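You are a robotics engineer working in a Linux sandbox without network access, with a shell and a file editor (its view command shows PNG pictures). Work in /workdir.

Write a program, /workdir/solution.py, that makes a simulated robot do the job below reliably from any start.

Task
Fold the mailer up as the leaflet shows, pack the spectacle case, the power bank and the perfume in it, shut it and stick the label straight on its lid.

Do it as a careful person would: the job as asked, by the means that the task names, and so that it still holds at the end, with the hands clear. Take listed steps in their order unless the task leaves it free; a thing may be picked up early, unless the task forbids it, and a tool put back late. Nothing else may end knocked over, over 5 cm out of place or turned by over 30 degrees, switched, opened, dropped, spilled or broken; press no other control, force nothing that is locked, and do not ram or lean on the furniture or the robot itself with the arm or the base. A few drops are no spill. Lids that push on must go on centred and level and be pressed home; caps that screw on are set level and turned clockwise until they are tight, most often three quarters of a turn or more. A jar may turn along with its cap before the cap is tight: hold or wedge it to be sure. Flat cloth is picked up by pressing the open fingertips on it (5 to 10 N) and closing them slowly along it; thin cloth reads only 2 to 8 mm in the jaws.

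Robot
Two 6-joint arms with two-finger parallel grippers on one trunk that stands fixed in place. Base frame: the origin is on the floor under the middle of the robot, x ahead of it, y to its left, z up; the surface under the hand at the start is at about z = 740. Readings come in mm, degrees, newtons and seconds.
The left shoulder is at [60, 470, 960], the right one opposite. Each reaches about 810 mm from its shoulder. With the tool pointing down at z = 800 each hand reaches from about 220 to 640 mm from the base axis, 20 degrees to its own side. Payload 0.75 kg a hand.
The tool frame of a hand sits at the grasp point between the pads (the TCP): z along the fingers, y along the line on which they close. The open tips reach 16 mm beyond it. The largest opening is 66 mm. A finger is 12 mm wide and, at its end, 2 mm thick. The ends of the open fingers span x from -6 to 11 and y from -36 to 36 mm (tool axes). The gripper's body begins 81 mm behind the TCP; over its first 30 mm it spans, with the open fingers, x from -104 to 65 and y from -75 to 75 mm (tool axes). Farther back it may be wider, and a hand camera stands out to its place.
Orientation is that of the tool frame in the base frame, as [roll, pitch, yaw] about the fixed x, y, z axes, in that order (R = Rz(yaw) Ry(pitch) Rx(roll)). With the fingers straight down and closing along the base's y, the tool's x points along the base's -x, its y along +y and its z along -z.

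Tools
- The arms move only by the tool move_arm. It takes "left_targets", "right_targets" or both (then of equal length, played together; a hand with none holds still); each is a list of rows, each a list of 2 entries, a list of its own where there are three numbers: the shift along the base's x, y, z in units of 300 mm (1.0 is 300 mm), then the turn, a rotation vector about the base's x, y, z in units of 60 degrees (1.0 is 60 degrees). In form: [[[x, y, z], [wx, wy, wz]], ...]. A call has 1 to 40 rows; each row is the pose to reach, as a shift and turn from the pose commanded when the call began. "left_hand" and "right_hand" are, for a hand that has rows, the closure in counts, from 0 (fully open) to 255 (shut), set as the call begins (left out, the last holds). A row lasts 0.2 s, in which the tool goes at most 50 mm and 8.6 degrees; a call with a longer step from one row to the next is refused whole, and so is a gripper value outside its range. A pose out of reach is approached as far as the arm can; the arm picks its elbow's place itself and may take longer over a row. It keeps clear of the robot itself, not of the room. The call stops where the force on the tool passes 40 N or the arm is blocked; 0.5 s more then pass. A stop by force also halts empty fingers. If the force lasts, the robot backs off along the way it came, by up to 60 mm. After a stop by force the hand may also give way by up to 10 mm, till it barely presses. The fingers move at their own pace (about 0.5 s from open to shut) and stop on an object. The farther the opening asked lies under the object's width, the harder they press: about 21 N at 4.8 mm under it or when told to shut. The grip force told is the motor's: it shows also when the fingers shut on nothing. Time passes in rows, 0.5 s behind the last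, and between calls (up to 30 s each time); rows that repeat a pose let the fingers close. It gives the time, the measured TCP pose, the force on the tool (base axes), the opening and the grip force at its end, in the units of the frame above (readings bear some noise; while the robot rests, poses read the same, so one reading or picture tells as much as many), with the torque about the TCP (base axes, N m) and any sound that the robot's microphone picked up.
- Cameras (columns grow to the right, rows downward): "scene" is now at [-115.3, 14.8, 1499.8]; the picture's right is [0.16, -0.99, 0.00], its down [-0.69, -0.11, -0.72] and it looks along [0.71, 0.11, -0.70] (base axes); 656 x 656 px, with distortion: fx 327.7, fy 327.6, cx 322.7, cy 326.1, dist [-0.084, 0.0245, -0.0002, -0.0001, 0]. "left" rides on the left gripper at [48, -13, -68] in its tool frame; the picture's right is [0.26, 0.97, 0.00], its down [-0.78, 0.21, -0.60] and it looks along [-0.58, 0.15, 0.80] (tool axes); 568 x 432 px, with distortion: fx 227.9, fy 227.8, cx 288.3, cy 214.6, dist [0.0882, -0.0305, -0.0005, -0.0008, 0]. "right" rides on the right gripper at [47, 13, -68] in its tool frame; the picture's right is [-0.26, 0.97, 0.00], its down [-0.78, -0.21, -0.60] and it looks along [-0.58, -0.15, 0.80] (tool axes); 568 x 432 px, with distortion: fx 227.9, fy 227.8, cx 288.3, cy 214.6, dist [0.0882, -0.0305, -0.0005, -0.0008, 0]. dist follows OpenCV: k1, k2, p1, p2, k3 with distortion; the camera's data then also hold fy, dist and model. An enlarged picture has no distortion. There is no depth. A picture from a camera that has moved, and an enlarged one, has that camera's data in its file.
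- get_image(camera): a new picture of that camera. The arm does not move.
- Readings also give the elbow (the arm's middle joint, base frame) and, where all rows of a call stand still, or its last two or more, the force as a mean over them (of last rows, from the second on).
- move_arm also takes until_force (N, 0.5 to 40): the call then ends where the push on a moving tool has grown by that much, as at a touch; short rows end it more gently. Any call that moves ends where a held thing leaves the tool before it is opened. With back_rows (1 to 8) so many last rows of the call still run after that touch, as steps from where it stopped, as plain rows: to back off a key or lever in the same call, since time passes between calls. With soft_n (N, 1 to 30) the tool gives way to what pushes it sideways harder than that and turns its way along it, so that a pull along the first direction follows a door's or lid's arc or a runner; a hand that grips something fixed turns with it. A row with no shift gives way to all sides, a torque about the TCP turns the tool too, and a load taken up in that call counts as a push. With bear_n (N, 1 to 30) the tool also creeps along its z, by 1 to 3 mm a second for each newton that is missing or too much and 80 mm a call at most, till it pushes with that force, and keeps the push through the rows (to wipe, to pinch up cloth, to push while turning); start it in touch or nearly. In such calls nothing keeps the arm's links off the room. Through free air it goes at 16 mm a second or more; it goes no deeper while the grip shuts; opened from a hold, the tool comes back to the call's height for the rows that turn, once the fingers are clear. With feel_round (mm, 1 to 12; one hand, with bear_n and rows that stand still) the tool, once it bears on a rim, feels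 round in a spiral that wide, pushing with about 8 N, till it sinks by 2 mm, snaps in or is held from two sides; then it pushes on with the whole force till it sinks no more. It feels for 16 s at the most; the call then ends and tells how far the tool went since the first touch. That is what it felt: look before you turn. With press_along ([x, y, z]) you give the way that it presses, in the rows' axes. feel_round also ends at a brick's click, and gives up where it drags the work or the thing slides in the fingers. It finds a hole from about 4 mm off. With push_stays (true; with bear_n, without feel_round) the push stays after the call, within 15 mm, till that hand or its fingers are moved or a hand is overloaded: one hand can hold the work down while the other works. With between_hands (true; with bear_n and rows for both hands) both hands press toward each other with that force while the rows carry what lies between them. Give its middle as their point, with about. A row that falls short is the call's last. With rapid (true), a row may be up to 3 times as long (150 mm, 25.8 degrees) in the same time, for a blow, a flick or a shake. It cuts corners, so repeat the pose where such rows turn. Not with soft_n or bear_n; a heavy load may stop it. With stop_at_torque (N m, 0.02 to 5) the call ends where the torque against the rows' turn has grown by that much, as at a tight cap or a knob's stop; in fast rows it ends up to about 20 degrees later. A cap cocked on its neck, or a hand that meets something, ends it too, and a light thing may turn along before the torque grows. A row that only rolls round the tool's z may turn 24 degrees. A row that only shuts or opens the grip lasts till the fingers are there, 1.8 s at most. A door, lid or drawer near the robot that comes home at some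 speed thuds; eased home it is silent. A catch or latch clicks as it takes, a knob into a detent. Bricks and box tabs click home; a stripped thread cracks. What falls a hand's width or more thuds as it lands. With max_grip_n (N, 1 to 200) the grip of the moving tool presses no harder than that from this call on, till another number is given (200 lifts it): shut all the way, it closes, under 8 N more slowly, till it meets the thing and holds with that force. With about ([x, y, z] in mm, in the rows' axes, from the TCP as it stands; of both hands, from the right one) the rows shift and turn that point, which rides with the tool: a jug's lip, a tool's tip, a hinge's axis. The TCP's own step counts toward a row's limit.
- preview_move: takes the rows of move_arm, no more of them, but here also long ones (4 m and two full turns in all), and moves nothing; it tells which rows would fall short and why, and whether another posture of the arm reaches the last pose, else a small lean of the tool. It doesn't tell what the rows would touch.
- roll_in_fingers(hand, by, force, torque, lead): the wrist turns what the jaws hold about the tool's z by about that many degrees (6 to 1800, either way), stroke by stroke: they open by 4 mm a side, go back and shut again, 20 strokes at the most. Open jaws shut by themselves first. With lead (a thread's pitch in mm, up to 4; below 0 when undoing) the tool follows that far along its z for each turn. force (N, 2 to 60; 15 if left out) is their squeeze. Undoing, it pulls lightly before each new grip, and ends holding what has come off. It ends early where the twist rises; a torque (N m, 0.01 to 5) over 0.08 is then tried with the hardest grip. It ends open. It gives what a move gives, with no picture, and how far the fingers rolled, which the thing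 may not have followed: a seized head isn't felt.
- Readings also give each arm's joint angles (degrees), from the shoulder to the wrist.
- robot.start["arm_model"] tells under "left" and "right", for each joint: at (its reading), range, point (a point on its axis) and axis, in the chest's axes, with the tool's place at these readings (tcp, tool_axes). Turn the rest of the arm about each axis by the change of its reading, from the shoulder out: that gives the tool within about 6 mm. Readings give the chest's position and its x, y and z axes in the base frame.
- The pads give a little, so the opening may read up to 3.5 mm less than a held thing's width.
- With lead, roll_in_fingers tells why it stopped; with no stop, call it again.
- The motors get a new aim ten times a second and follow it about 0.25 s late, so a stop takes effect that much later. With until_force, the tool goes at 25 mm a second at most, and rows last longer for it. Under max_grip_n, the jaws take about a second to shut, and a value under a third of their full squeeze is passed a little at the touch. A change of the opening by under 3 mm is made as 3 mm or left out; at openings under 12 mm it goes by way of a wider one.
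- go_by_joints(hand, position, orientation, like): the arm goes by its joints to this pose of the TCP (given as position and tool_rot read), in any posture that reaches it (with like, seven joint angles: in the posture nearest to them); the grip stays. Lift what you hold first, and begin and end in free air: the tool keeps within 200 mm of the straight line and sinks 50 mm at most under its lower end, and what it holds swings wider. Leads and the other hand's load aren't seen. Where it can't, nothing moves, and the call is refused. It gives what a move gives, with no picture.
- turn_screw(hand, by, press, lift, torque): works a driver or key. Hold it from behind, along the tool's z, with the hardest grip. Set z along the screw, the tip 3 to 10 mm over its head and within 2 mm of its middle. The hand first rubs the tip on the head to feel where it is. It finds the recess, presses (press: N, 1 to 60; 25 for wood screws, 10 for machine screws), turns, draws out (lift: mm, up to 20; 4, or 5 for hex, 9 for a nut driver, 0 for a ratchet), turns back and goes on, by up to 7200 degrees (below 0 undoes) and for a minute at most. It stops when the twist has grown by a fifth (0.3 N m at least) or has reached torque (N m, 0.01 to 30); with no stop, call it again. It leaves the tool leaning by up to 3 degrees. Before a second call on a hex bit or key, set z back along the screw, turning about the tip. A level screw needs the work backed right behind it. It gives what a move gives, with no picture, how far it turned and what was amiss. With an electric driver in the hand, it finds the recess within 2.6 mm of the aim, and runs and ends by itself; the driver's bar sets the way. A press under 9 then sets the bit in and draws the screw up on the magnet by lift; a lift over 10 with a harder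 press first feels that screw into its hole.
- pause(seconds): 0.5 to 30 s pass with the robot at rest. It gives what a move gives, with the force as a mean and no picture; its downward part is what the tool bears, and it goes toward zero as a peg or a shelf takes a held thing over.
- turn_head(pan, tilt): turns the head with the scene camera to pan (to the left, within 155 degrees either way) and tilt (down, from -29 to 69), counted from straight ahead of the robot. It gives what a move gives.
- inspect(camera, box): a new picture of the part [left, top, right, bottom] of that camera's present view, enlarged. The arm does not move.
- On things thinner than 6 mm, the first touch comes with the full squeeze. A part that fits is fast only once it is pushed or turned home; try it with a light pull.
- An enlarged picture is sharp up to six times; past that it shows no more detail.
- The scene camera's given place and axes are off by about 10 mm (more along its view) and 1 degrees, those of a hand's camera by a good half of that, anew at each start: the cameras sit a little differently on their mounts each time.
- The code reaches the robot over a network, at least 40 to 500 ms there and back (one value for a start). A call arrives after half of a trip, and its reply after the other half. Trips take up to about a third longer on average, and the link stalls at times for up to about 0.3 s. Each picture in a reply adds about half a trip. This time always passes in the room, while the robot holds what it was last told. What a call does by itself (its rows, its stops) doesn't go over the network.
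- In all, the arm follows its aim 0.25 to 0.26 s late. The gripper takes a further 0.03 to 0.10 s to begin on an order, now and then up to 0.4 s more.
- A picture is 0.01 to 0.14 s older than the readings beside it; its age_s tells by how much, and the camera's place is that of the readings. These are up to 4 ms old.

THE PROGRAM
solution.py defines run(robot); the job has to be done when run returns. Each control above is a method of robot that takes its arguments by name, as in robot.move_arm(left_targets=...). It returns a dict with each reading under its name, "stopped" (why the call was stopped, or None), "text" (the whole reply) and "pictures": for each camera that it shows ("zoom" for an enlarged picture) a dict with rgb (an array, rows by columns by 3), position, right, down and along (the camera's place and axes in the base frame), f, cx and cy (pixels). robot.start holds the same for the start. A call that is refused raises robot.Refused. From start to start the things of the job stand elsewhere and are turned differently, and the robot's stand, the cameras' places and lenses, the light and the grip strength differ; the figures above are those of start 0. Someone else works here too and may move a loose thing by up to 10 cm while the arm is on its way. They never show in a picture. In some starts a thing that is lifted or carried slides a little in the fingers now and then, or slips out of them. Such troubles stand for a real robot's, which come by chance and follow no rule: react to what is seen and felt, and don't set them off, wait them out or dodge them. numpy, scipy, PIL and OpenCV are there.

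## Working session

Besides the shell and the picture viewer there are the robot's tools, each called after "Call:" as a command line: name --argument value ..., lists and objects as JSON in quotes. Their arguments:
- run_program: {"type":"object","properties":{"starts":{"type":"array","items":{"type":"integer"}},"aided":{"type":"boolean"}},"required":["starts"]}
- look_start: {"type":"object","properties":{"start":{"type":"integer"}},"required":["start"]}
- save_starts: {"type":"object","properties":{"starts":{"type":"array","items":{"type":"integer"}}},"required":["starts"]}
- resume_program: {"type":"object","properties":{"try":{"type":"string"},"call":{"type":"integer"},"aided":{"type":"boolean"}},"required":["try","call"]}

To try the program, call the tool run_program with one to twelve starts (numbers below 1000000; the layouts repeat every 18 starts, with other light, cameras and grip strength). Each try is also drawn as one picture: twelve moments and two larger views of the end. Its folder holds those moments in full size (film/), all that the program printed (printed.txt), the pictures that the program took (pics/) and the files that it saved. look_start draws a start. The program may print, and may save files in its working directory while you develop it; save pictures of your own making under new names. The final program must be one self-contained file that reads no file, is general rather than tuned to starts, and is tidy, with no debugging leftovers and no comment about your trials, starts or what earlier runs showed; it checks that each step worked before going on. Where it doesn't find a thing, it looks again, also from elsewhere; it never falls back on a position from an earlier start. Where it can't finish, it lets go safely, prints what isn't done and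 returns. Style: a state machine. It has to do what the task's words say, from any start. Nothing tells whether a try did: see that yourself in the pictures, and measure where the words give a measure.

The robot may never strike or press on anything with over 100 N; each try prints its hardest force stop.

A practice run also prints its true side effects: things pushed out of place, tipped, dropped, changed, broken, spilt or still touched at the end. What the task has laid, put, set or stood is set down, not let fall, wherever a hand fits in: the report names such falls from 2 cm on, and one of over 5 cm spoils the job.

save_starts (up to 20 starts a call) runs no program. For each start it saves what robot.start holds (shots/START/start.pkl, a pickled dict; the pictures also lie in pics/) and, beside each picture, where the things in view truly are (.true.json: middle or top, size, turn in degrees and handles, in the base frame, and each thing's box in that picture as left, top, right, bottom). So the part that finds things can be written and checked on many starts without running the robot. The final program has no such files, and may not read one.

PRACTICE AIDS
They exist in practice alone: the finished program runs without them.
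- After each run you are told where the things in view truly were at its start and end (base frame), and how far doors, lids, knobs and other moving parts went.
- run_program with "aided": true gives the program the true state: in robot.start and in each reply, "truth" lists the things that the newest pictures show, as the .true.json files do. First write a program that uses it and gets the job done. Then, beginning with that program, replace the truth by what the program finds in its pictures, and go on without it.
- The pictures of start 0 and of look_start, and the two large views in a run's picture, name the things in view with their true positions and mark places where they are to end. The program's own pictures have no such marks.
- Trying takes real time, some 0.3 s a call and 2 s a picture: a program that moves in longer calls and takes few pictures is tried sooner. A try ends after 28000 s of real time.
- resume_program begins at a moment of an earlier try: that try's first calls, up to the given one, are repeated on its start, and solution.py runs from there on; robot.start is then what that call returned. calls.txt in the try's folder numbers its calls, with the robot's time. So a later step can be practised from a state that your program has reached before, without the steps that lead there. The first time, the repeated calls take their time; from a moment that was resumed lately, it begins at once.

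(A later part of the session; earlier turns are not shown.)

Call:
run_program --starts '[110,112,116,117,118,123,124,125,126,127,128,129]' --aided true

```text
start 110: the program ran to its end; ended at 1122 s after 721 calls; force stops 0; side effects: none; picture: runs/105_start110/film.png
truly, at the start (base frame, mm): mailer middle [344.0, 54.0, 741.0], turned -122.0 degrees; spectacle case middle [276.0, 335.0, 753.0], turned 34.0 degrees; mailer inside top [348.0, 52.0, 743.0], turned -122.0 degrees; power bank middle [510.0, 309.0, 750.0], turned -66.0 degrees; perfume middle [420.0, 437.0, 753.0], turned -8.0 degrees; label middle [381.0, -315.0, 815.0], turned -85.0 degrees; mailer right outer wall middle [276.0, -57.0, 741.0], turned to -0.0 degrees (shut 90.0, open 0.0); mailer right front ear middle [205.0, -2.0, 741.0], turned to -0.0 degrees (shut 90.0, open 0.0); mailer right wall top middle [257.0, -86.0, 741.0], turned to 0.0 degrees (shut 90.0, open 0.0); mailer front wall middle [268.0, 101.0, 741.0], turned to 0.0 degrees (shut 90.0, open 0.0); mailer right back ear middle [356.0, -96.0, 741.0], turned to 0.0 degrees (shut 90.0, open 0.0); mailer right inner wall middle [239.0, -115.0, 741.0], turned to 0.0 degrees (shut 90.0, open 0.0); mailer back wall middle [421.0, 6.0, 741.0], turned to -0.0 degrees (shut 90.0, open 0.0); mailer right lid wing middle [439.0, -135.0, 741.0], turned to 0.0 degrees (shut 90.0, open 0.0); mailer left outer wall middle [413.0, 164.0, 741.0], turned to -0.0 degrees (shut 90.0, open 0.0); mailer left front ear middle [333.0, 204.0, 741.0], turned to -0.0 degrees (shut 90.0, open 0.0)
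truly, at the end (base frame, mm): mailer middle [369.0, 58.0, 741.0], turned -90.0 degrees; label middle [367.0, 42.0, 804.0], turned -90.0 degrees; label feeder middle [430.0, -310.0, 777.0], turned -85.0 degrees; mailer left wall top middle [369.0, 153.0, 805.0], turned to 82.2 degrees (shut 90.0, open 0.0); facecloth middle [303.0, 734.0, 761.0], its own corners [[317.0, 730.0, 742.0], [295.0, 637.0, 743.0], [257.0, 608.0, 744.0], [269.0, 866.0, 743.0]], 29% lying open; mailer left outer wall middle [369.0, 156.0, 773.0], turned to 89.6 degrees (shut 90.0, open 0.0); mailer left inner wall middle [369.0, 149.0, 774.0], turned to 97.1 degrees (shut 90.0, open 0.0); mailer left lid wing middle [370.0, 144.0, 779.0], turned to 92.0 degrees (shut 90.0, open 0.0); basket middle [505.0, 685.0, 756.0], turned -90.0 degrees
truly, parts that move: mailer right outer wall turns from 90 (shut) to 0 (open) degrees: -0 at the start, -3.9 to 90.4 on the way, 89.6 at the end; mailer right front ear turns from 90 (shut) to 0 (open) degrees: -0 at the start, -78.4 to 159.3 on the way, 89.5 at the end; mailer right wall top turns from 90 (shut) to 0 (open) degrees: 0 at the start, -0.3 to 99.7 on the way, 82.8 at the end; mailer front wall turns from 90 (shut) to 0 (open) degrees: 0 at the start, 0 to 161.4 on the way, 89.4 at the end; mailer right back ear turns from 90 (shut) to 0 (open) degrees: 0 at the start, -1.5 to 155.9 on the way, 89.5 at the end; mailer right inner wall turns from 90 (shut) to 0 (open) degrees: 0 at the start, 0 to 104.2 on the way, 96.5 at the end; mailer back wall turns from 90 (shut) to 0 (open) degrees: -0 at the start, -0 to 98.5 on the way, 90.8 at the end; mailer right lid wing turns from 90 (shut) to 0 (open) degrees: 0 at the start, 0 to 172 on the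 way, 91.7 at the end
The mailer is folded, packed, shut and labelled.

start 112: the program ran to its end; ended at 1449 s after 839 calls; force stops 0; side effects: none; picture: runs/105_start112/film.png
truly, at the start (base frame, mm): mailer middle [301.0, 92.0, 741.0], turned -123.0 degrees; spectacle case middle [262.0, 385.0, 753.0], turned -46.0 degrees; mailer inside top [304.0, 90.0, 743.0], turned -123.0 degrees; power bank middle [494.0, 305.0, 750.0], turned 157.0 degrees; perfume middle [409.0, 396.0, 753.0], turned 144.0 degrees; label middle [434.0, -290.0, 815.0], turned -127.0 degrees; mailer back wall middle [377.0, 43.0, 741.0], turned to -0.0 degrees (shut 90.0, open 0.0); mailer right back ear middle [310.0, -58.0, 741.0], turned to 0.0 degrees (shut 90.0, open 0.0); mailer lid middle [452.0, -5.0, 741.0], turned to -0.0 degrees (shut 90.0, open 0.0); mailer right lid wing middle [392.0, -98.0, 741.0], turned to 0.0 degrees (shut 90.0, open 0.0); mailer right outer wall middle [230.0, -17.0, 741.0], turned to -0.0 degrees (shut 90.0, open 0.0); mailer right wall top middle [211.0, -47.0, 741.0], turned to 0.0 degrees (shut 90.0, open 0.0); mailer left back ear middle [441.0, 145.0, 741.0], turned to 0.0 degrees (shut 90.0, open 0.0); mailer tuck flap middle [523.0, -52.0, 741.0], turned to -0.0 degrees (shut 90.0, open 0.0); mailer right inner wall middle [193.0, -76.0, 741.0], turned to 0.0 degrees (shut 90.0, open 0.0); mailer left lid wing middle [512.0, 87.0, 741.0], turned to 0.0 degrees (shut 90.0, open 0.0)
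truly, at the end (base frame, mm): mailer middle [369.0, 57.0, 741.0], turned -92.0 degrees; label middle [368.0, 41.0, 804.0], turned -92.0 degrees; label feeder middle [474.0, -320.0, 777.0], turned -127.0 degrees; mailer left wall top middle [373.0, 152.0, 805.0], turned to 79.9 degrees (shut 90.0, open 0.0); mailer left outer wall middle [374.0, 156.0, 773.0], turned to 89.6 degrees (shut 90.0, open 0.0); mailer left inner wall middle [373.0, 149.0, 775.0], turned to 99.3 degrees (shut 90.0, open 0.0); mailer left lid wing middle [374.0, 143.0, 779.0], turned to 93.2 degrees (shut 90.0, open 0.0); facecloth middle [303.0, 784.0, 761.0], its own corners [[317.0, 780.0, 742.0], [295.0, 687.0, 743.0], [257.0, 658.0, 744.0], [269.0, 916.0, 743.0]], 29% lying open
truly, parts that move: mailer back wall turns from 90 (shut) to 0 (open) degrees: -0 at the start, -0 to 102.3 on the way, 90.8 at the end; mailer right back ear turns from 90 (shut) to 0 (open) degrees: 0 at the start, -0.2 to 150.6 on the way, 89.5 at the end; mailer lid turns from 90 (shut) to 0 (open) degrees: -0 at the start, -19.6 to 91.5 on the way, 91.5 at the end; mailer right lid wing turns from 90 (shut) to 0 (open) degrees: 0 at the start, 0 to 172 on the way, 93.1 at the end; mailer right outer wall turns from 90 (shut) to 0 (open) degrees: -0 at the start, -2.8 to 90.4 on the way, 89.6 at the end; mailer right wall top turns from 90 (shut) to 0 (open) degrees: 0 at the start, 0 to 99.5 on the way, 80.4 at the end; mailer left back ear turns from 90 (shut) to 0 (open) degrees: 0 at the start, 0 to 172 on the way, 89.5 at the end; mailer tuck flap turns from 90 (shut) to 0 (open) degrees: -0 at the start, -3.1 to 124.7 on the way, 88.1 at the end
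Could not lift the lid: the mailer does not slide.
Could not pack the power bank: stopped in row 6 (left hand): the held thing left the tool; the commanded pose is now the measured one.
Could not pack the spectacle case: stopped in row 6 (left hand): the held thing left the tool; the commanded pose is now the measured one.
The mailer is folded, packed, shut and labelled.

start 116: the program ran to its end; ended at 1046 s after 702 calls; force stops 0; side effects: none; picture: runs/105_start116/film.png
truly, at the start (base frame, mm): mailer middle [331.0, 28.0, 741.0], turned -86.0 degrees; spectacle case middle [365.0, 403.0, 753.0], turned -94.0 degrees; mailer inside top [335.0, 29.0, 743.0], turned -86.0 degrees; power bank middle [522.0, 293.0, 750.0], turned -154.0 degrees; perfume middle [411.0, 292.0, 753.0], turned -17.0 degrees; label middle [397.0, -391.0, 815.0], turned -86.0 degrees; mailer right front ear middle [251.0, -99.0, 741.0], turned to -0.0 degrees (shut 90.0, open 0.0); mailer right outer wall middle [341.0, -101.0, 741.0], turned to -0.0 degrees (shut 90.0, open 0.0); mailer front wall middle [241.0, 21.0, 741.0], turned to 0.0 degrees (shut 90.0, open 0.0); mailer right wall top middle [343.0, -136.0, 741.0], turned to 0.0 degrees (shut 90.0, open 0.0); mailer right inner wall middle [346.0, -170.0, 741.0], turned to 0.0 degrees (shut 90.0, open 0.0); mailer right back ear middle [429.0, -85.0, 741.0], turned to 0.0 degrees (shut 90.0, open 0.0); mailer back wall middle [421.0, 35.0, 741.0], turned to -0.0 degrees (shut 90.0, open 0.0); mailer left inner wall middle [315.0, 227.0, 741.0], turned to 0.0 degrees (shut 90.0, open 0.0); mailer left wall top middle [318.0, 193.0, 741.0], turned to 0.0 degrees (shut 90.0, open 0.0); mailer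 left back ear middle [410.0, 156.0, 741.0], turned to 0.0 degrees (shut 90.0, open 0.0)
truly, at the end (base frame, mm): mailer middle [369.0, 48.0, 741.0], turned -90.0 degrees; label middle [371.0, 32.0, 804.0], turned -90.0 degrees; label feeder middle [447.0, -388.0, 777.0], turned -86.0 degrees; mailer left wall top middle [370.0, 143.0, 805.0], turned to 81.6 degrees (shut 90.0, open 0.0); mailer left outer wall middle [370.0, 147.0, 773.0], turned to 89.6 degrees (shut 90.0, open 0.0); mailer left inner wall middle [370.0, 140.0, 775.0], turned to 97.7 degrees (shut 90.0, open 0.0); facecloth middle [353.0, 734.0, 761.0], its own corners [[367.0, 730.0, 742.0], [345.0, 637.0, 743.0], [307.0, 608.0, 744.0], [319.0, 865.0, 743.0]], 29% lying open; mailer left lid wing middle [371.0, 134.0, 779.0], turned to 94.0 degrees (shut 90.0, open 0.0)
truly, parts that move: mailer right front ear turns from 90 (shut) to 0 (open) degrees: -0 at the start, -78.3 to 158.1 on the way, 89.5 at the end; mailer right outer wall turns from 90 (shut) to 0 (open) degrees: -0 at the start, -5.9 to 90.4 on the way, 89.6 at the end; mailer front wall turns from 90 (shut) to 0 (open) degrees: 0 at the start, 0 to 161.3 on the way, 89.4 at the end; mailer right wall top turns from 90 (shut) to 0 (open) degrees: 0 at the start, -0.8 to 99.5 on the way, 80.4 at the end; mailer right inner wall turns from 90 (shut) to 0 (open) degrees: 0 at the start, -0.3 to 109 on the way, 98.8 at the end; mailer right back ear turns from 90 (shut) to 0 (open) degrees: 0 at the start, -1.4 to 160.5 on the way, 89.5 at the end; mailer back wall turns from 90 (shut) to 0 (open) degrees: -0 at the start, -0 to 101.2 on the way, 90.8 at the end; mailer left inner wall turns from 90 (shut) to 0 (open) degrees: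 0 at the start, 0 to 110.1 on the way, 97.7 at the end
The mailer is folded, packed, shut and labelled.

start 117: the program ran to its end; ended at 1289 s after 701 calls; force stops 0; side effects: none; picture: runs/105_start117/film.png
truly, at the start (base frame, mm): mailer middle [307.0, 65.0, 741.0], turned -69.0 degrees; spectacle case middle [258.0, 424.0, 753.0], turned 137.0 degrees; mailer inside top [310.0, 66.0, 743.0], turned -69.0 degrees; power bank middle [503.0, 293.0, 750.0], turned -141.0 degrees; perfume middle [396.0, 395.0, 753.0], turned -116.0 degrees; label middle [423.0, -342.0, 815.0], turned -122.0 degrees; mailer front wall middle [222.0, 32.0, 741.0], turned to 0.0 degrees (shut 90.0, open 0.0); mailer right front ear middle [267.0, -80.0, 741.0], turned to -0.0 degrees (shut 90.0, open 0.0); mailer right outer wall middle [354.0, -56.0, 741.0], turned to -0.0 degrees (shut 90.0, open 0.0); mailer right wall top middle [366.0, -89.0, 741.0], turned to 0.0 degrees (shut 90.0, open 0.0); mailer back wall middle [391.0, 98.0, 741.0], turned to -0.0 degrees (shut 90.0, open 0.0); mailer right back ear middle [434.0, -16.0, 741.0], turned to 0.0 degrees (shut 90.0, open 0.0); mailer right inner wall middle [379.0, -121.0, 741.0], turned to 0.0 degrees (shut 90.0, open 0.0); mailer left outer wall middle [259.0, 186.0, 741.0], turned to -0.0 degrees (shut 90.0, open 0.0); mailer left back ear middle [346.0, 210.0, 741.0], turned to 0.0 degrees (shut 90.0, open 0.0); mailer left wall top middle [247.0, 219.0, 741.0], turned to 0.0 degrees (shut 90.0, open 0.0)
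truly, at the end (base frame, mm): mailer middle [361.0, 61.0, 741.0], turned -89.0 degrees; label middle [362.0, 44.0, 804.0], turned -88.0 degrees; label feeder middle [465.0, -368.0, 777.0], turned -122.0 degrees; mailer left wall top middle [359.0, 157.0, 805.0], turned to 81.5 degrees (shut 90.0, open 0.0); mailer left outer wall middle [359.0, 160.0, 773.0], turned to 89.6 degrees (shut 90.0, open 0.0); facecloth middle [303.0, 734.0, 761.0], its own corners [[317.0, 730.0, 742.0], [295.0, 637.0, 743.0], [257.0, 608.0, 744.0], [269.0, 866.0, 743.0]], 29% lying open; mailer left inner wall middle [359.0, 153.0, 775.0], turned to 97.8 degrees (shut 90.0, open 0.0); mailer left lid wing middle [360.0, 146.0, 779.0], turned to 95.8 degrees (shut 90.0, open 0.0); basket middle [505.0, 685.0, 756.0], turned -90.0 degrees
truly, parts that move: mailer front wall turns from 90 (shut) to 0 (open) degrees: 0 at the start, 0 to 161.3 on the way, 89.4 at the end; mailer right front ear turns from 90 (shut) to 0 (open) degrees: -0 at the start, -78.3 to 160.2 on the way, 89.5 at the end; mailer right outer wall turns from 90 (shut) to 0 (open) degrees: -0 at the start, -5.5 to 90.4 on the way, 89.6 at the end; mailer right wall top turns from 90 (shut) to 0 (open) degrees: 0 at the start, -0.7 to 98.3 on the way, 80.1 at the end; mailer back wall turns from 90 (shut) to 0 (open) degrees: -0 at the start, -0 to 99.7 on the way, 90.8 at the end; mailer right back ear turns from 90 (shut) to 0 (open) degrees: 0 at the start, -2.8 to 161 on the way, 89.5 at the end; mailer right inner wall turns from 90 (shut) to 0 (open) degrees: 0 at the start, -0.1 to 110.2 on the way, 99.2 at the end; mailer left outer wall turns from 90 (shut) to 0 (open) degrees: -0 at the start, -0.1 to 90.4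 on the way, 89.6 at the end
The mailer is folded, packed, shut and labelled.

start 118: the program ran to its end; ended at 1234 s after 761 calls; force stops 0; side effects: none; picture: runs/105_start118/film.png
truly, at the start (base frame, mm): mailer middle [291.0, 51.0, 741.0], turned -63.0 degrees; spectacle case middle [265.0, 437.0, 753.0], turned -57.0 degrees; mailer inside top [295.0, 52.0, 743.0], turned -63.0 degrees; power bank middle [524.0, 357.0, 750.0], turned 55.0 degrees; perfume middle [383.0, 372.0, 753.0], turned -74.0 degrees; label middle [314.0, -356.0, 815.0], turned -76.0 degrees; mailer front wall middle [210.0, 10.0, 741.0], turned to 0.0 degrees (shut 90.0, open 0.0); mailer right outer wall middle [349.0, -66.0, 741.0], turned to -0.0 degrees (shut 90.0, open 0.0); mailer right front ear middle [265.0, -98.0, 741.0], turned to -0.0 degrees (shut 90.0, open 0.0); mailer back wall middle [372.0, 91.0, 741.0], turned to -0.0 degrees (shut 90.0, open 0.0); mailer left lid wing middle [403.0, 230.0, 741.0], turned to 0.0 degrees (shut 90.0, open 0.0); mailer right wall top middle [365.0, -97.0, 741.0], turned to 0.0 degrees (shut 90.0, open 0.0); mailer right back ear middle [425.0, -18.0, 741.0], turned to 0.0 degrees (shut 90.0, open 0.0); mailer left back ear middle [317.0, 199.0, 741.0], turned to 0.0 degrees (shut 90.0, open 0.0); mailer left outer wall middle [233.0, 167.0, 741.0], turned to -0.0 degrees (shut 90.0, open 0.0); mailer right inner wall middle [380.0, -128.0, 741.0], turned to 0.0 degrees (shut 90.0, open 0.0)
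truly, at the end (base frame, mm): mailer middle [351.0, 52.0, 741.0], turned -91.0 degrees; label middle [353.0, 36.0, 804.0], turned -92.0 degrees; label feeder middle [363.0, -344.0, 777.0], turned -76.0 degrees; mailer left wall top middle [353.0, 147.0, 805.0], turned to 82.8 degrees (shut 90.0, open 0.0); mailer left outer wall middle [353.0, 150.0, 773.0], turned to 89.6 degrees (shut 90.0, open 0.0); facecloth middle [303.0, 734.0, 761.0], its own corners [[317.0, 730.0, 742.0], [295.0, 637.0, 743.0], [257.0, 608.0, 744.0], [269.0, 866.0, 743.0]], 29% lying open; mailer left inner wall middle [353.0, 143.0, 774.0], turned to 96.5 degrees (shut 90.0, open 0.0); mailer left lid wing middle [353.0, 138.0, 779.0], turned to 92.1 degrees (shut 90.0, open 0.0)
truly, parts that move: mailer front wall turns from 90 (shut) to 0 (open) degrees: 0 at the start, 0 to 161.4 on the way, 89.3 at the end; mailer right outer wall turns from 90 (shut) to 0 (open) degrees: -0 at the start, -6.3 to 90.4 on the way, 89.6 at the end; mailer right front ear turns from 90 (shut) to 0 (open) degrees: -0 at the start, -78.5 to 159.4 on the way, 89.5 at the end; mailer back wall turns from 90 (shut) to 0 (open) degrees: -0 at the start, -0 to 96.6 on the way, 91.1 at the end; mailer left lid wing turns from 90 (shut) to 0 (open) degrees: 0 at the start, -5.4 to 172 on the way, 92.1 at the end; mailer right wall top turns from 90 (shut) to 0 (open) degrees: 0 at the start, -1 to 98.7 on the way, 80.1 at the end; mailer right back ear turns from 90 (shut) to 0 (open) degrees: 0 at the start, 0 to 163.3 on the way, 89.5 at the end; mailer left back ear turns from 90 (shut) to 0 (open) degrees: 0 at the start, 0 to 157.2 on the way, 89.5 at the end
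The mailer is folded, packed, shut and labelled.

start 123: the program ran to its end; ended at 1326 s after 740 calls; force stops 0; side effects: none; picture: runs/105_start123/film.png
truly, at the start (base frame, mm): mailer middle [329.0, -27.0, 741.0], turned -114.0 degrees; spectacle case middle [297.0, 434.0, 753.0], turned -55.0 degrees; mailer inside top [333.0, -28.0, 743.0], turned -114.0 degrees; power bank middle [483.0, 304.0, 750.0], turned -77.0 degrees; perfume middle [530.0, 454.0, 753.0], turned 145.0 degrees; label middle [422.0, -345.0, 815.0], turned -92.0 degrees; mailer front wall middle [247.0, 10.0, 741.0], turned to 0.0 degrees (shut 90.0, open 0.0); mailer right front ear middle [198.0, -101.0, 741.0], turned to -0.0 degrees (shut 90.0, open 0.0); mailer left front ear middle [298.0, 120.0, 741.0], turned to -0.0 degrees (shut 90.0, open 0.0); mailer back wall middle [412.0, -64.0, 741.0], turned to -0.0 degrees (shut 90.0, open 0.0); mailer right outer wall middle [276.0, -145.0, 741.0], turned to -0.0 degrees (shut 90.0, open 0.0); mailer left outer wall middle [382.0, 92.0, 741.0], turned to -0.0 degrees (shut 90.0, open 0.0); mailer right wall top middle [261.0, -177.0, 741.0], turned to 0.0 degrees (shut 90.0, open 0.0); mailer left wall top middle [397.0, 124.0, 741.0], turned to 0.0 degrees (shut 90.0, open 0.0); mailer right back ear middle [361.0, -174.0, 741.0], turned to 0.0 degrees (shut 90.0, open 0.0); mailer left back ear middle [460.0, 47.0, 741.0], turned to 0.0 degrees (shut 90.0, open 0.0)
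truly, at the end (base frame, mm): mailer middle [372.0, 48.0, 741.0], turned -92.0 degrees; label middle [370.0, 30.0, 804.0], turned -91.0 degrees; label feeder middle [472.0, -347.0, 777.0], turned -92.0 degrees; mailer left wall top middle [375.0, 143.0, 805.0], turned to 80.0 degrees (shut 90.0, open 0.0); mailer left outer wall middle [375.0, 147.0, 773.0], turned to 89.6 degrees (shut 90.0, open 0.0); facecloth middle [353.0, 734.0, 761.0], its own corners [[367.0, 730.0, 742.0], [345.0, 637.0, 743.0], [307.0, 608.0, 744.0], [319.0, 865.0, 743.0]], 29% lying open; mailer left inner wall middle [375.0, 139.0, 775.0], turned to 99.3 degrees (shut 90.0, open 0.0); mailer left lid wing middle [376.0, 134.0, 779.0], turned to 93.5 degrees (shut 90.0, open 0.0)
truly, parts that move: mailer front wall turns from 90 (shut) to 0 (open) degrees: 0 at the start, 0 to 161.5 on the way, 89.4 at the end; mailer right front ear turns from 90 (shut) to 0 (open) degrees: -0 at the start, -78.9 to 159 on the way, 89.5 at the end; mailer left front ear turns from 90 (shut) to 0 (open) degrees: -0 at the start, -78.9 to 161.1 on the way, 89.5 at the end; mailer back wall turns from 90 (shut) to 0 (open) degrees: -0 at the start, -0 to 100.4 on the way, 90.8 at the end; mailer right outer wall turns from 90 (shut) to 0 (open) degrees: -0 at the start, -4.9 to 90.4 on the way, 89.6 at the end; mailer left outer wall turns from 90 (shut) to 0 (open) degrees: -0 at the start, -0 to 90.4 on the way, 89.6 at the end; mailer right wall top turns from 90 (shut) to 0 (open) degrees: 0 at the start, -0.5 to 99.7 on the way, 80 at the end; mailer left wall top turns from 90 (shut) to 0 (open) degrees: 0 at the start, 0 to 98.2 on the way, 80 at the end
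The mailer is folded, packed, shut and labelled.

start 124: the program ran to its end; ended at 1425 s after 778 calls; force stops 0; side effects: none; picture: runs/105_start124/film.png
truly, at the start (base frame, mm): mailer middle [349.0, 13.0, 741.0], turned -66.0 degrees; spectacle case middle [306.0, 339.0, 753.0], turned 79.0 degrees; mailer inside top [353.0, 15.0, 743.0], turned -66.0 degrees; power bank middle [329.0, 466.0, 750.0], turned -4.0 degrees; perfume middle [436.0, 431.0, 753.0], turned 30.0 degrees; label middle [488.0, -305.0, 815.0], turned -113.0 degrees; mailer left inner wall middle [270.0, 196.0, 741.0], turned to 0.0 degrees (shut 90.0, open 0.0); mailer left wall top middle [283.0, 164.0, 741.0], turned to 0.0 degrees (shut 90.0, open 0.0); mailer left back ear middle [382.0, 160.0, 741.0], turned to 0.0 degrees (shut 90.0, open 0.0); mailer left lid wing middle [470.0, 186.0, 741.0], turned to 0.0 degrees (shut 90.0, open 0.0); mailer left outer wall middle [297.0, 132.0, 741.0], turned to -0.0 degrees (shut 90.0, open 0.0); mailer front wall middle [267.0, -23.0, 741.0], turned to 0.0 degrees (shut 90.0, open 0.0); mailer right front ear middle [316.0, -134.0, 741.0], turned to -0.0 degrees (shut 90.0, open 0.0); mailer right outer wall middle [402.0, -106.0, 741.0], turned to -0.0 degrees (shut 90.0, open 0.0); mailer left front ear middle [219.0, 88.0, 741.0], turned to -0.0 degrees (shut 90.0, open 0.0); mailer right wall top middle [416.0, -138.0, 741.0], turned to 0.0 degrees (shut 90.0, open 0.0)
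truly, at the end (base frame, mm): mailer middle [348.0, 53.0, 741.0], turned -98.0 degrees; label middle [345.0, 38.0, 804.0], turned -99.0 degrees; mailer left wall top middle [362.0, 147.0, 805.0], turned to 81.5 degrees (shut 90.0, open 0.0); label feeder middle [534.0, -324.0, 777.0], turned -113.0 degrees; mailer left outer wall middle [362.0, 150.0, 773.0], turned to 89.6 degrees (shut 90.0, open 0.0); facecloth middle [353.0, 734.0, 761.0], its own corners [[367.0, 730.0, 742.0], [345.0, 637.0, 743.0], [307.0, 608.0, 744.0], [319.0, 865.0, 743.0]], 29% lying open; mailer left inner wall middle [361.0, 143.0, 775.0], turned to 97.8 degrees (shut 90.0, open 0.0); mailer left lid wing middle [361.0, 137.0, 779.0], turned to 94.1 degrees (shut 90.0, open 0.0)
truly, parts that move: mailer left inner wall turns from 90 (shut) to 0 (open) degrees: 0 at the start, 0 to 109.2 on the way, 97.8 at the end; mailer left wall top turns from 90 (shut) to 0 (open) degrees: 0 at the start, 0 to 99.2 on the way, 81.5 at the end; mailer left back ear turns from 90 (shut) to 0 (open) degrees: 0 at the start, 0 to 163.4 on the way, 89.5 at the end; mailer left lid wing turns from 90 (shut) to 0 (open) degrees: 0 at the start, -5.7 to 172 on the way, 94.1 at the end; mailer left outer wall turns from 90 (shut) to 0 (open) degrees: -0 at the start, -0 to 90.4 on the way, 89.6 at the end; mailer front wall turns from 90 (shut) to 0 (open) degrees: 0 at the start, 0 to 161.5 on the way, 89.4 at the end; mailer right front ear turns from 90 (shut) to 0 (open) degrees: -0 at the start, -78.6 to 162.5 on the way, 89.5 at the end; mailer right outer wall turns from 90 (shut) to 0 (open) degrees: -0 at the start, -6.3 to 91.1 on the way, 89.7 at the end
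Could not fold the right wing: the right wing crease stands at 25 degrees.
The mailer is folded, packed, shut and labelled.

start 125: the program ran to its end; ended at 1244 s after 713 calls; force stops 0; side effects: none; picture: runs/105_start125/film.png
truly, at the start (base frame, mm): mailer middle [318.0, -25.0, 741.0], turned -108.0 degrees; spectacle case middle [269.0, 387.0, 753.0], turned 93.0 degrees; mailer inside top [322.0, -26.0, 743.0], turned -108.0 degrees; power bank middle [475.0, 303.0, 750.0], turned -125.0 degrees; perfume middle [416.0, 458.0, 753.0], turned -27.0 degrees; label middle [471.0, -312.0, 815.0], turned -54.0 degrees; mailer front wall middle [233.0, 3.0, 741.0], turned to 0.0 degrees (shut 90.0, open 0.0); mailer back wall middle [404.0, -54.0, 741.0], turned to -0.0 degrees (shut 90.0, open 0.0); mailer right front ear middle [196.0, -112.0, 741.0], turned to -0.0 degrees (shut 90.0, open 0.0); mailer right outer wall middle [278.0, -149.0, 741.0], turned to -0.0 degrees (shut 90.0, open 0.0); mailer left front ear middle [272.0, 118.0, 741.0], turned to -0.0 degrees (shut 90.0, open 0.0); mailer left outer wall middle [359.0, 98.0, 741.0], turned to -0.0 degrees (shut 90.0, open 0.0); mailer left inner wall middle [381.0, 164.0, 741.0], turned to 0.0 degrees (shut 90.0, open 0.0); mailer right wall top middle [267.0, -182.0, 741.0], turned to 0.0 degrees (shut 90.0, open 0.0); mailer left wall top middle [370.0, 131.0, 741.0], turned to 0.0 degrees (shut 90.0, open 0.0); mailer right back ear middle [365.0, -168.0, 741.0], turned to 0.0 degrees (shut 90.0, open 0.0)
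truly, at the end (base frame, mm): mailer middle [368.0, 53.0, 741.0], turned -92.0 degrees; label middle [364.0, 38.0, 804.0], turned -92.0 degrees; mailer left wall top middle [371.0, 148.0, 805.0], turned to 81.6 degrees (shut 90.0, open 0.0); label feeder middle [512.0, -283.0, 777.0], turned -54.0 degrees; mailer left outer wall middle [371.0, 152.0, 773.0], turned to 89.6 degrees (shut 90.0, open 0.0); mailer left inner wall middle [370.0, 145.0, 775.0], turned to 97.7 degrees (shut 90.0, open 0.0); mailer left lid wing middle [371.0, 139.0, 779.0], turned to 93.0 degrees (shut 90.0, open 0.0); facecloth middle [353.0, 734.0, 761.0], its own corners [[367.0, 730.0, 742.0], [345.0, 637.0, 743.0], [307.0, 608.0, 744.0], [319.0, 865.0, 743.0]], 29% lying open
truly, parts that move: mailer front wall turns from 90 (shut) to 0 (open) degrees: 0 at the start, 0 to 161.7 on the way, 89.4 at the end; mailer back wall turns from 90 (shut) to 0 (open) degrees: -0 at the start, -0 to 100.1 on the way, 90.8 at the end; mailer right front ear turns from 90 (shut) to 0 (open) degrees: -0 at the start, -78.9 to 158.6 on the way, 89.5 at the end; mailer right outer wall turns from 90 (shut) to 0 (open) degrees: -0 at the start, -4.2 to 90.4 on the way, 89.6 at the end; mailer left front ear turns from 90 (shut) to 0 (open) degrees: -0 at the start, -78.9 to 160.5 on the way, 89.5 at the end; mailer left outer wall turns from 90 (shut) to 0 (open) degrees: -0 at the start, -0 to 91.5 on the way, 89.6 at the end; mailer left inner wall turns from 90 (shut) to 0 (open) degrees: 0 at the start, 0 to 109.9 on the way, 97.7 at the end; mailer right wall top turns from 90 (shut) to 0 (open) degrees: 0 at the start, -0.4 to 99.6 on the way, 80.5 at the end
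Could not fold the tuck: the tuck crease stands at 74 degrees.
The mailer is folded, packed, shut and labelled.

start 126: the program ran to its end; ended at 1188 s after 695 calls; force stops 0; side effects: none; picture: runs/105_start126/film.png
truly, at the start (base frame, mm): mailer middle [344.0, 144.0, 741.0], turned -85.0 degrees; spectacle case middle [397.0, 483.0, 753.0], turned -3.0 degrees; mailer inside top [348.0, 144.0, 743.0], turned -85.0 degrees; power bank middle [583.0, 444.0, 750.0], turned -13.0 degrees; perfume middle [444.0, 587.0, 753.0], turned 47.0 degrees; label middle [390.0, -274.0, 815.0], turned -107.0 degrees; mailer right front ear middle [266.0, 16.0, 741.0], turned to -0.0 degrees (shut 90.0, open 0.0); mailer right outer wall middle [355.0, 14.0, 741.0], turned to -0.0 degrees (shut 90.0, open 0.0); mailer right wall top middle [358.0, -20.0, 741.0], turned to 0.0 degrees (shut 90.0, open 0.0); mailer right inner wall middle [361.0, -54.0, 741.0], turned to 0.0 degrees (shut 90.0, open 0.0); mailer front wall middle [254.0, 136.0, 741.0], turned to -0.0 degrees (shut 90.0, open 0.0); mailer right back ear middle [443.0, 31.0, 741.0], turned to 0.0 degrees (shut 90.0, open 0.0); mailer back wall middle [435.0, 152.0, 741.0], turned to -0.0 degrees (shut 90.0, open 0.0); mailer left inner wall middle [328.0, 342.0, 741.0], turned to 0.0 degrees (shut 90.0, open 0.0); mailer left wall top middle [331.0, 308.0, 741.0], turned to 0.0 degrees (shut 90.0, open 0.0); mailer right lid wing middle [533.0, 49.0, 741.0], turned to 0.0 degrees (shut 90.0, open 0.0)
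truly, at the end (base frame, mm): mailer middle [372.0, 50.0, 741.0], turned -90.0 degrees; label middle [371.0, 31.0, 804.0], turned -90.0 degrees; label feeder middle [438.0, -289.0, 777.0], turned -107.0 degrees; mailer left wall top middle [372.0, 145.0, 805.0], turned to 80.9 degrees (shut 90.0, open 0.0); mailer left outer wall middle [372.0, 148.0, 773.0], turned to 89.6 degrees (shut 90.0, open 0.0); mailer left inner wall middle [372.0, 141.0, 775.0], turned to 98.4 degrees (shut 90.0, open 0.0); mailer left lid wing middle [373.0, 136.0, 779.0], turned to 92.8 degrees (shut 90.0, open 0.0)
truly, parts that move: mailer right front ear turns from 90 (shut) to 0 (open) degrees: -0 at the start, -78.7 to 159.8 on the way, 89.5 at the end; mailer right outer wall turns from 90 (shut) to 0 (open) degrees: -0 at the start, -4.2 to 90.4 on the way, 89.6 at the end; mailer right wall top turns from 90 (shut) to 0 (open) degrees: 0 at the start, -0.3 to 98.9 on the way, 79.9 at the end; mailer right inner wall turns from 90 (shut) to 0 (open) degrees: 0 at the start, 0 to 107.7 on the way, 99.3 at the end; mailer front wall turns from 90 (shut) to 0 (open) degrees: -0 at the start, -0 to 161.4 on the way, 89.4 at the end; mailer right back ear turns from 90 (shut) to 0 (open) degrees: 0 at the start, -3.4 to 161.2 on the way, 89.5 at the end; mailer back wall turns from 90 (shut) to 0 (open) degrees: -0 at the start, -0 to 98.2 on the way, 90.8 at the end; mailer left inner wall turns from 90 (shut) to 0 (open) degrees: 0 at the start, 0 to 109.3 on the way, 98.4 at the end
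The mailer is folded, packed, shut and labelled.

start 127: the program ran to its end; ended at 1231 s after 777 calls; force stops 1, the hardest at 44 N; side effects: none; picture: runs/105_start127/film.png
truly, at the start (base frame, mm): mailer middle [346.0, 21.0, 741.0], turned -125.0 degrees; spectacle case middle [302.0, 358.0, 753.0], turned -120.0 degrees; mailer inside top [349.0, 19.0, 743.0], turned -125.0 degrees; power bank middle [488.0, 332.0, 750.0], turned 152.0 degrees; perfume middle [339.0, 470.0, 753.0], turned -4.0 degrees; label middle [459.0, -283.0, 815.0], turned -114.0 degrees; mailer right back ear middle [349.0, -129.0, 741.0], turned to 0.0 degrees (shut 90.0, open 0.0); mailer back wall middle [420.0, -31.0, 741.0], turned to -0.0 degrees (shut 90.0, open 0.0); mailer right outer wall middle [271.0, -85.0, 741.0], turned to -0.0 degrees (shut 90.0, open 0.0); mailer right wall top middle [251.0, -113.0, 741.0], turned to 0.0 degrees (shut 90.0, open 0.0); mailer right lid wing middle [429.0, -173.0, 741.0], turned to 0.0 degrees (shut 90.0, open 0.0); mailer lid middle [493.0, -83.0, 741.0], turned to -0.0 degrees (shut 90.0, open 0.0); mailer right inner wall middle [231.0, -141.0, 741.0], turned to 0.0 degrees (shut 90.0, open 0.0); mailer right front ear middle [203.0, -26.0, 741.0], turned to -0.0 degrees (shut 90.0, open 0.0); mailer front wall middle [273.0, 73.0, 741.0], turned to 0.0 degrees (shut 90.0, open 0.0); mailer left back ear middle [489.0, 69.0, 741.0], turned to 0.0 degrees (shut 90.0, open 0.0)
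truly, at the end (base frame, mm): mailer middle [414.0, 130.0, 741.0], turned -106.0 degrees; label middle [406.0, 105.0, 804.0], turned -103.0 degrees; mailer left wall top middle [440.0, 221.0, 805.0], turned to 81.8 degrees (shut 90.0, open 0.0); label feeder middle [504.0, -304.0, 777.0], turned -114.0 degrees; mailer left outer wall middle [441.0, 224.0, 773.0], turned to 89.6 degrees (shut 90.0, open 0.0); mailer left lid wing middle [438.0, 212.0, 779.0], turned to 92.4 degrees (shut 90.0, open 0.0); mailer left inner wall middle [439.0, 218.0, 774.0], turned to 97.4 degrees (shut 90.0, open 0.0); mailer front wall middle [357.0, 146.0, 773.0], turned to 89.4 degrees (shut 90.0, open 0.0); mailer tuck flap middle [359.0, 145.0, 772.0], turned to 88.1 degrees (shut 90.0, open 0.0); mailer lid middle [414.0, 130.0, 802.0], turned to 91.5 degrees (shut 90.0, open 0.0); facecloth middle [353.0, 784.0, 761.0], its own corners [[367.0, 780.0, 742.0], [345.0, 687.0, 743.0], [307.0, 658.0, 744.0], [319.0, 916.0, 743.0]], 29% lying open
truly, parts that move: mailer right back ear turns from 90 (shut) to 0 (open) degrees: 0 at the start, -0.2 to 154.6 on the way, 89.5 at the end; mailer back wall turns from 90 (shut) to 0 (open) degrees: -0 at the start, -0 to 100.3 on the way, 90.8 at the end; mailer right outer wall turns from 90 (shut) to 0 (open) degrees: -0 at the start, -4.2 to 90.4 on the way, 89.6 at the end; mailer right wall top turns from 90 (shut) to 0 (open) degrees: 0 at the start, -0.4 to 99.7 on the way, 81.6 at the end; mailer right lid wing turns from 90 (shut) to 0 (open) degrees: 0 at the start, 0 to 172 on the way, 94.5 at the end; mailer lid turns from 90 (shut) to 0 (open) degrees: -0 at the start, -29.7 to 91.5 on the way, 91.5 at the end; mailer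 right inner wall turns from 90 (shut) to 0 (open) degrees: 0 at the start, 0 to 105.3 on the way, 97.7 at the end; mailer right front ear turns from 90 (shut) to 0 (open) degrees: -0 at the start, -78.9 to 155.7 on the way, 89.5 at the end
Could not shut the lid: the fingertips have slipped off the rim.
Could not shut the lid: stopped in row 3 (left hand): the force on the tool passed its limit at 44 N (the readings are from after the stop); the commanded pose is now the measured one.
The mailer is folded, packed, shut and labelled.

start 128: the program ran to its end; ended at 1232 s after 704 calls; force stops 0; side effects: none; picture: runs/105_start128/film.png
truly, at the start (base frame, mm): mailer middle [344.0, 54.0, 741.0], turned -122.0 degrees; spectacle case middle [277.0, 335.0, 753.0], turned 34.0 degrees; mailer inside top [348.0, 52.0, 743.0], turned -122.0 degrees; power bank middle [510.0, 309.0, 750.0], turned -66.0 degrees; perfume middle [420.0, 437.0, 753.0], turned -8.0 degrees; label middle [381.0, -315.0, 815.0], turned -85.0 degrees; mailer left inner wall middle [450.0, 223.0, 741.0], turned to 0.0 degrees (shut 90.0, open 0.0); mailer left front ear middle [333.0, 204.0, 741.0], turned to -0.0 degrees (shut 90.0, open 0.0); mailer left wall top middle [432.0, 194.0, 741.0], turned to 0.0 degrees (shut 90.0, open 0.0); mailer right outer wall middle [276.0, -57.0, 741.0], turned to -0.0 degrees (shut 90.0, open 0.0); mailer left outer wall middle [413.0, 164.0, 741.0], turned to -0.0 degrees (shut 90.0, open 0.0); mailer right front ear middle [205.0, -2.0, 741.0], turned to -0.0 degrees (shut 90.0, open 0.0); mailer right wall top middle [257.0, -86.0, 741.0], turned to 0.0 degrees (shut 90.0, open 0.0); mailer front wall middle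 [268.0, 101.0, 741.0], turned to 0.0 degrees (shut 90.0, open 0.0); mailer right back ear middle [356.0, -96.0, 741.0], turned to 0.0 degrees (shut 90.0, open 0.0); mailer right inner wall middle [239.0, -115.0, 741.0], turned to 0.0 degrees (shut 90.0, open 0.0)
truly, at the end (base frame, mm): mailer middle [367.0, 59.0, 741.0], turned -91.0 degrees; label middle [362.0, 42.0, 804.0], turned -90.0 degrees; label feeder middle [430.0, -311.0, 777.0], turned -85.0 degrees; mailer left wall top middle [368.0, 154.0, 805.0], turned to 80.4 degrees (shut 90.0, open 0.0); facecloth middle [303.0, 734.0, 761.0], its own corners [[317.0, 730.0, 742.0], [295.0, 637.0, 743.0], [257.0, 608.0, 744.0], [269.0, 866.0, 743.0]], 29% lying open; mailer left outer wall middle [368.0, 158.0, 773.0], turned to 89.6 degrees (shut 90.0, open 0.0); mailer left inner wall middle [368.0, 151.0, 775.0], turned to 98.8 degrees (shut 90.0, open 0.0); mailer left lid wing middle [369.0, 145.0, 779.0], turned to 93.1 degrees (shut 90.0, open 0.0); basket middle [505.0, 685.0, 756.0], turned -90.0 degrees
truly, parts that move: mailer left inner wall turns from 90 (shut) to 0 (open) degrees: 0 at the start, 0 to 109.4 on the way, 98.8 at the end; mailer left front ear turns from 90 (shut) to 0 (open) degrees: -0 at the start, -78.7 to 158.6 on the way, 89.5 at the end; mailer left wall top turns from 90 (shut) to 0 (open) degrees: 0 at the start, 0 to 99.1 on the way, 80.4 at the end; mailer right outer wall turns from 90 (shut) to 0 (open) degrees: -0 at the start, -4.6 to 90.4 on the way, 89.6 at the end; mailer left outer wall turns from 90 (shut) to 0 (open) degrees: -0 at the start, -0 to 90.4 on the way, 89.6 at the end; mailer right front ear turns from 90 (shut) to 0 (open) degrees: -0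 at the start, -78.7 to 158.7 on the way, 89.5 at the end; mailer right wall top turns from 90 (shut) to 0 (open) degrees: 0 at the start, -0.6 to 99.6 on the way, 82.1 at the end; mailer front wall turns from 90 (shut) to 0 (open) degrees: 0 at the start, 0 to 161.4 on the way, 89.4 at the end
The mailer is folded, packed, shut and labelled.

start 129: the program ran to its end; ended at 1117 s after 693 calls; force stops 0; side effects: none; picture: runs/105_start129/film.png
truly, at the start (base frame, mm): mailer middle [309.0, -7.0, 741.0], turned -96.0 degrees; spectacle case middle [217.0, 361.0, 753.0], turned -99.0 degrees; mailer inside top [313.0, -7.0, 743.0], turned -96.0 degrees; power bank middle [442.0, 404.0, 750.0], turned -12.0 degrees; perfume middle [319.0, 371.0, 753.0], turned -9.0 degrees; label middle [384.0, -374.0, 815.0], turned -81.0 degrees; mailer front wall middle [220.0, 2.0, 741.0], turned to 0.0 degrees (shut 90.0, open 0.0); mailer back wall middle [400.0, -16.0, 741.0], turned to -0.0 degrees (shut 90.0, open 0.0); mailer right outer wall middle [296.0, -136.0, 741.0], turned to -0.0 degrees (shut 90.0, open 0.0); mailer left outer wall middle [322.0, 123.0, 741.0], turned to -0.0 degrees (shut 90.0, open 0.0); mailer right front ear middle [209.0, -118.0, 741.0], turned to -0.0 degrees (shut 90.0, open 0.0); mailer left front ear middle [233.0, 123.0, 741.0], turned to -0.0 degrees (shut 90.0, open 0.0); mailer right back ear middle [386.0, -136.0, 741.0], turned to 0.0 degrees (shut 90.0, open 0.0); mailer right wall top middle [293.0, -171.0, 741.0], turned to 0.0 degrees (shut 90.0, open 0.0); mailer left back ear middle [410.0, 105.0, 741.0], turned to 0.0 degrees (shut 90.0, open 0.0); mailer left wall top middle [326.0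, 157.0, 741.0], turned to 0.0 degrees (shut 90.0, open 0.0)
truly, at the end (base frame, mm): mailer middle [374.0, 47.0, 741.0], turned -90.0 degrees; label middle [375.0, 28.0, 804.0], turned -90.0 degrees; label feeder middle [433.0, -366.0, 777.0], turned -81.0 degrees; mailer left wall top middle [375.0, 142.0, 805.0], turned to 80.0 degrees (shut 90.0, open 0.0); facecloth middle [303.0, 734.0, 761.0], its own corners [[317.0, 730.0, 742.0], [295.0, 637.0, 743.0], [257.0, 608.0, 744.0], [269.0, 866.0, 743.0]], 29% lying open; mailer left outer wall middle [375.0, 145.0, 773.0], turned to 89.6 degrees (shut 90.0, open 0.0); mailer left inner wall middle [375.0, 138.0, 775.0], turned to 99.2 degrees (shut 90.0, open 0.0); mailer left lid wing middle [376.0, 133.0, 779.0], turned to 92.5 degrees (shut 90.0, open 0.0); basket middle [505.0, 685.0, 756.0], turned -90.0 degrees
truly, parts that move: mailer front wall turns from 90 (shut) to 0 (open) degrees: 0 at the start, 0 to 161.5 on the way, 89.4 at the end; mailer back wall turns from 90 (shut) to 0 (open) degrees: -0 at the start, -0 to 98.7 on the way, 90.8 at the end; mailer right outer wall turns from 90 (shut) to 0 (open) degrees: -0 at the start, -6.1 to 90.4 on the way, 89.6 at the end; mailer left outer wall turns from 90 (shut) to 0 (open) degrees: -0 at the start, -0 to 90.5 on the way, 89.6 at the end; mailer right front ear turns from 90 (shut) to 0 (open) degrees: -0 at the start, -78.7 to 164.9 on the way, 89.5 at the end; mailer left front ear turns from 90 (shut) to 0 (open) degrees: -0 at the start, -78.7 to 158.6 on the way, 89.5 at the end; mailer right back ear turns from 90 (shut) to 0 (open) degrees: 0 at the start, -2.1 to 157.8 on the way, 89.5 at the end; mailer right wall top turns from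 90 (shut) to 0 (open) degrees: 0 at the start, -0.8 to 99.2 on the way, 80.3 at the end
The mailer is folded, packed, shut and labelled.
```

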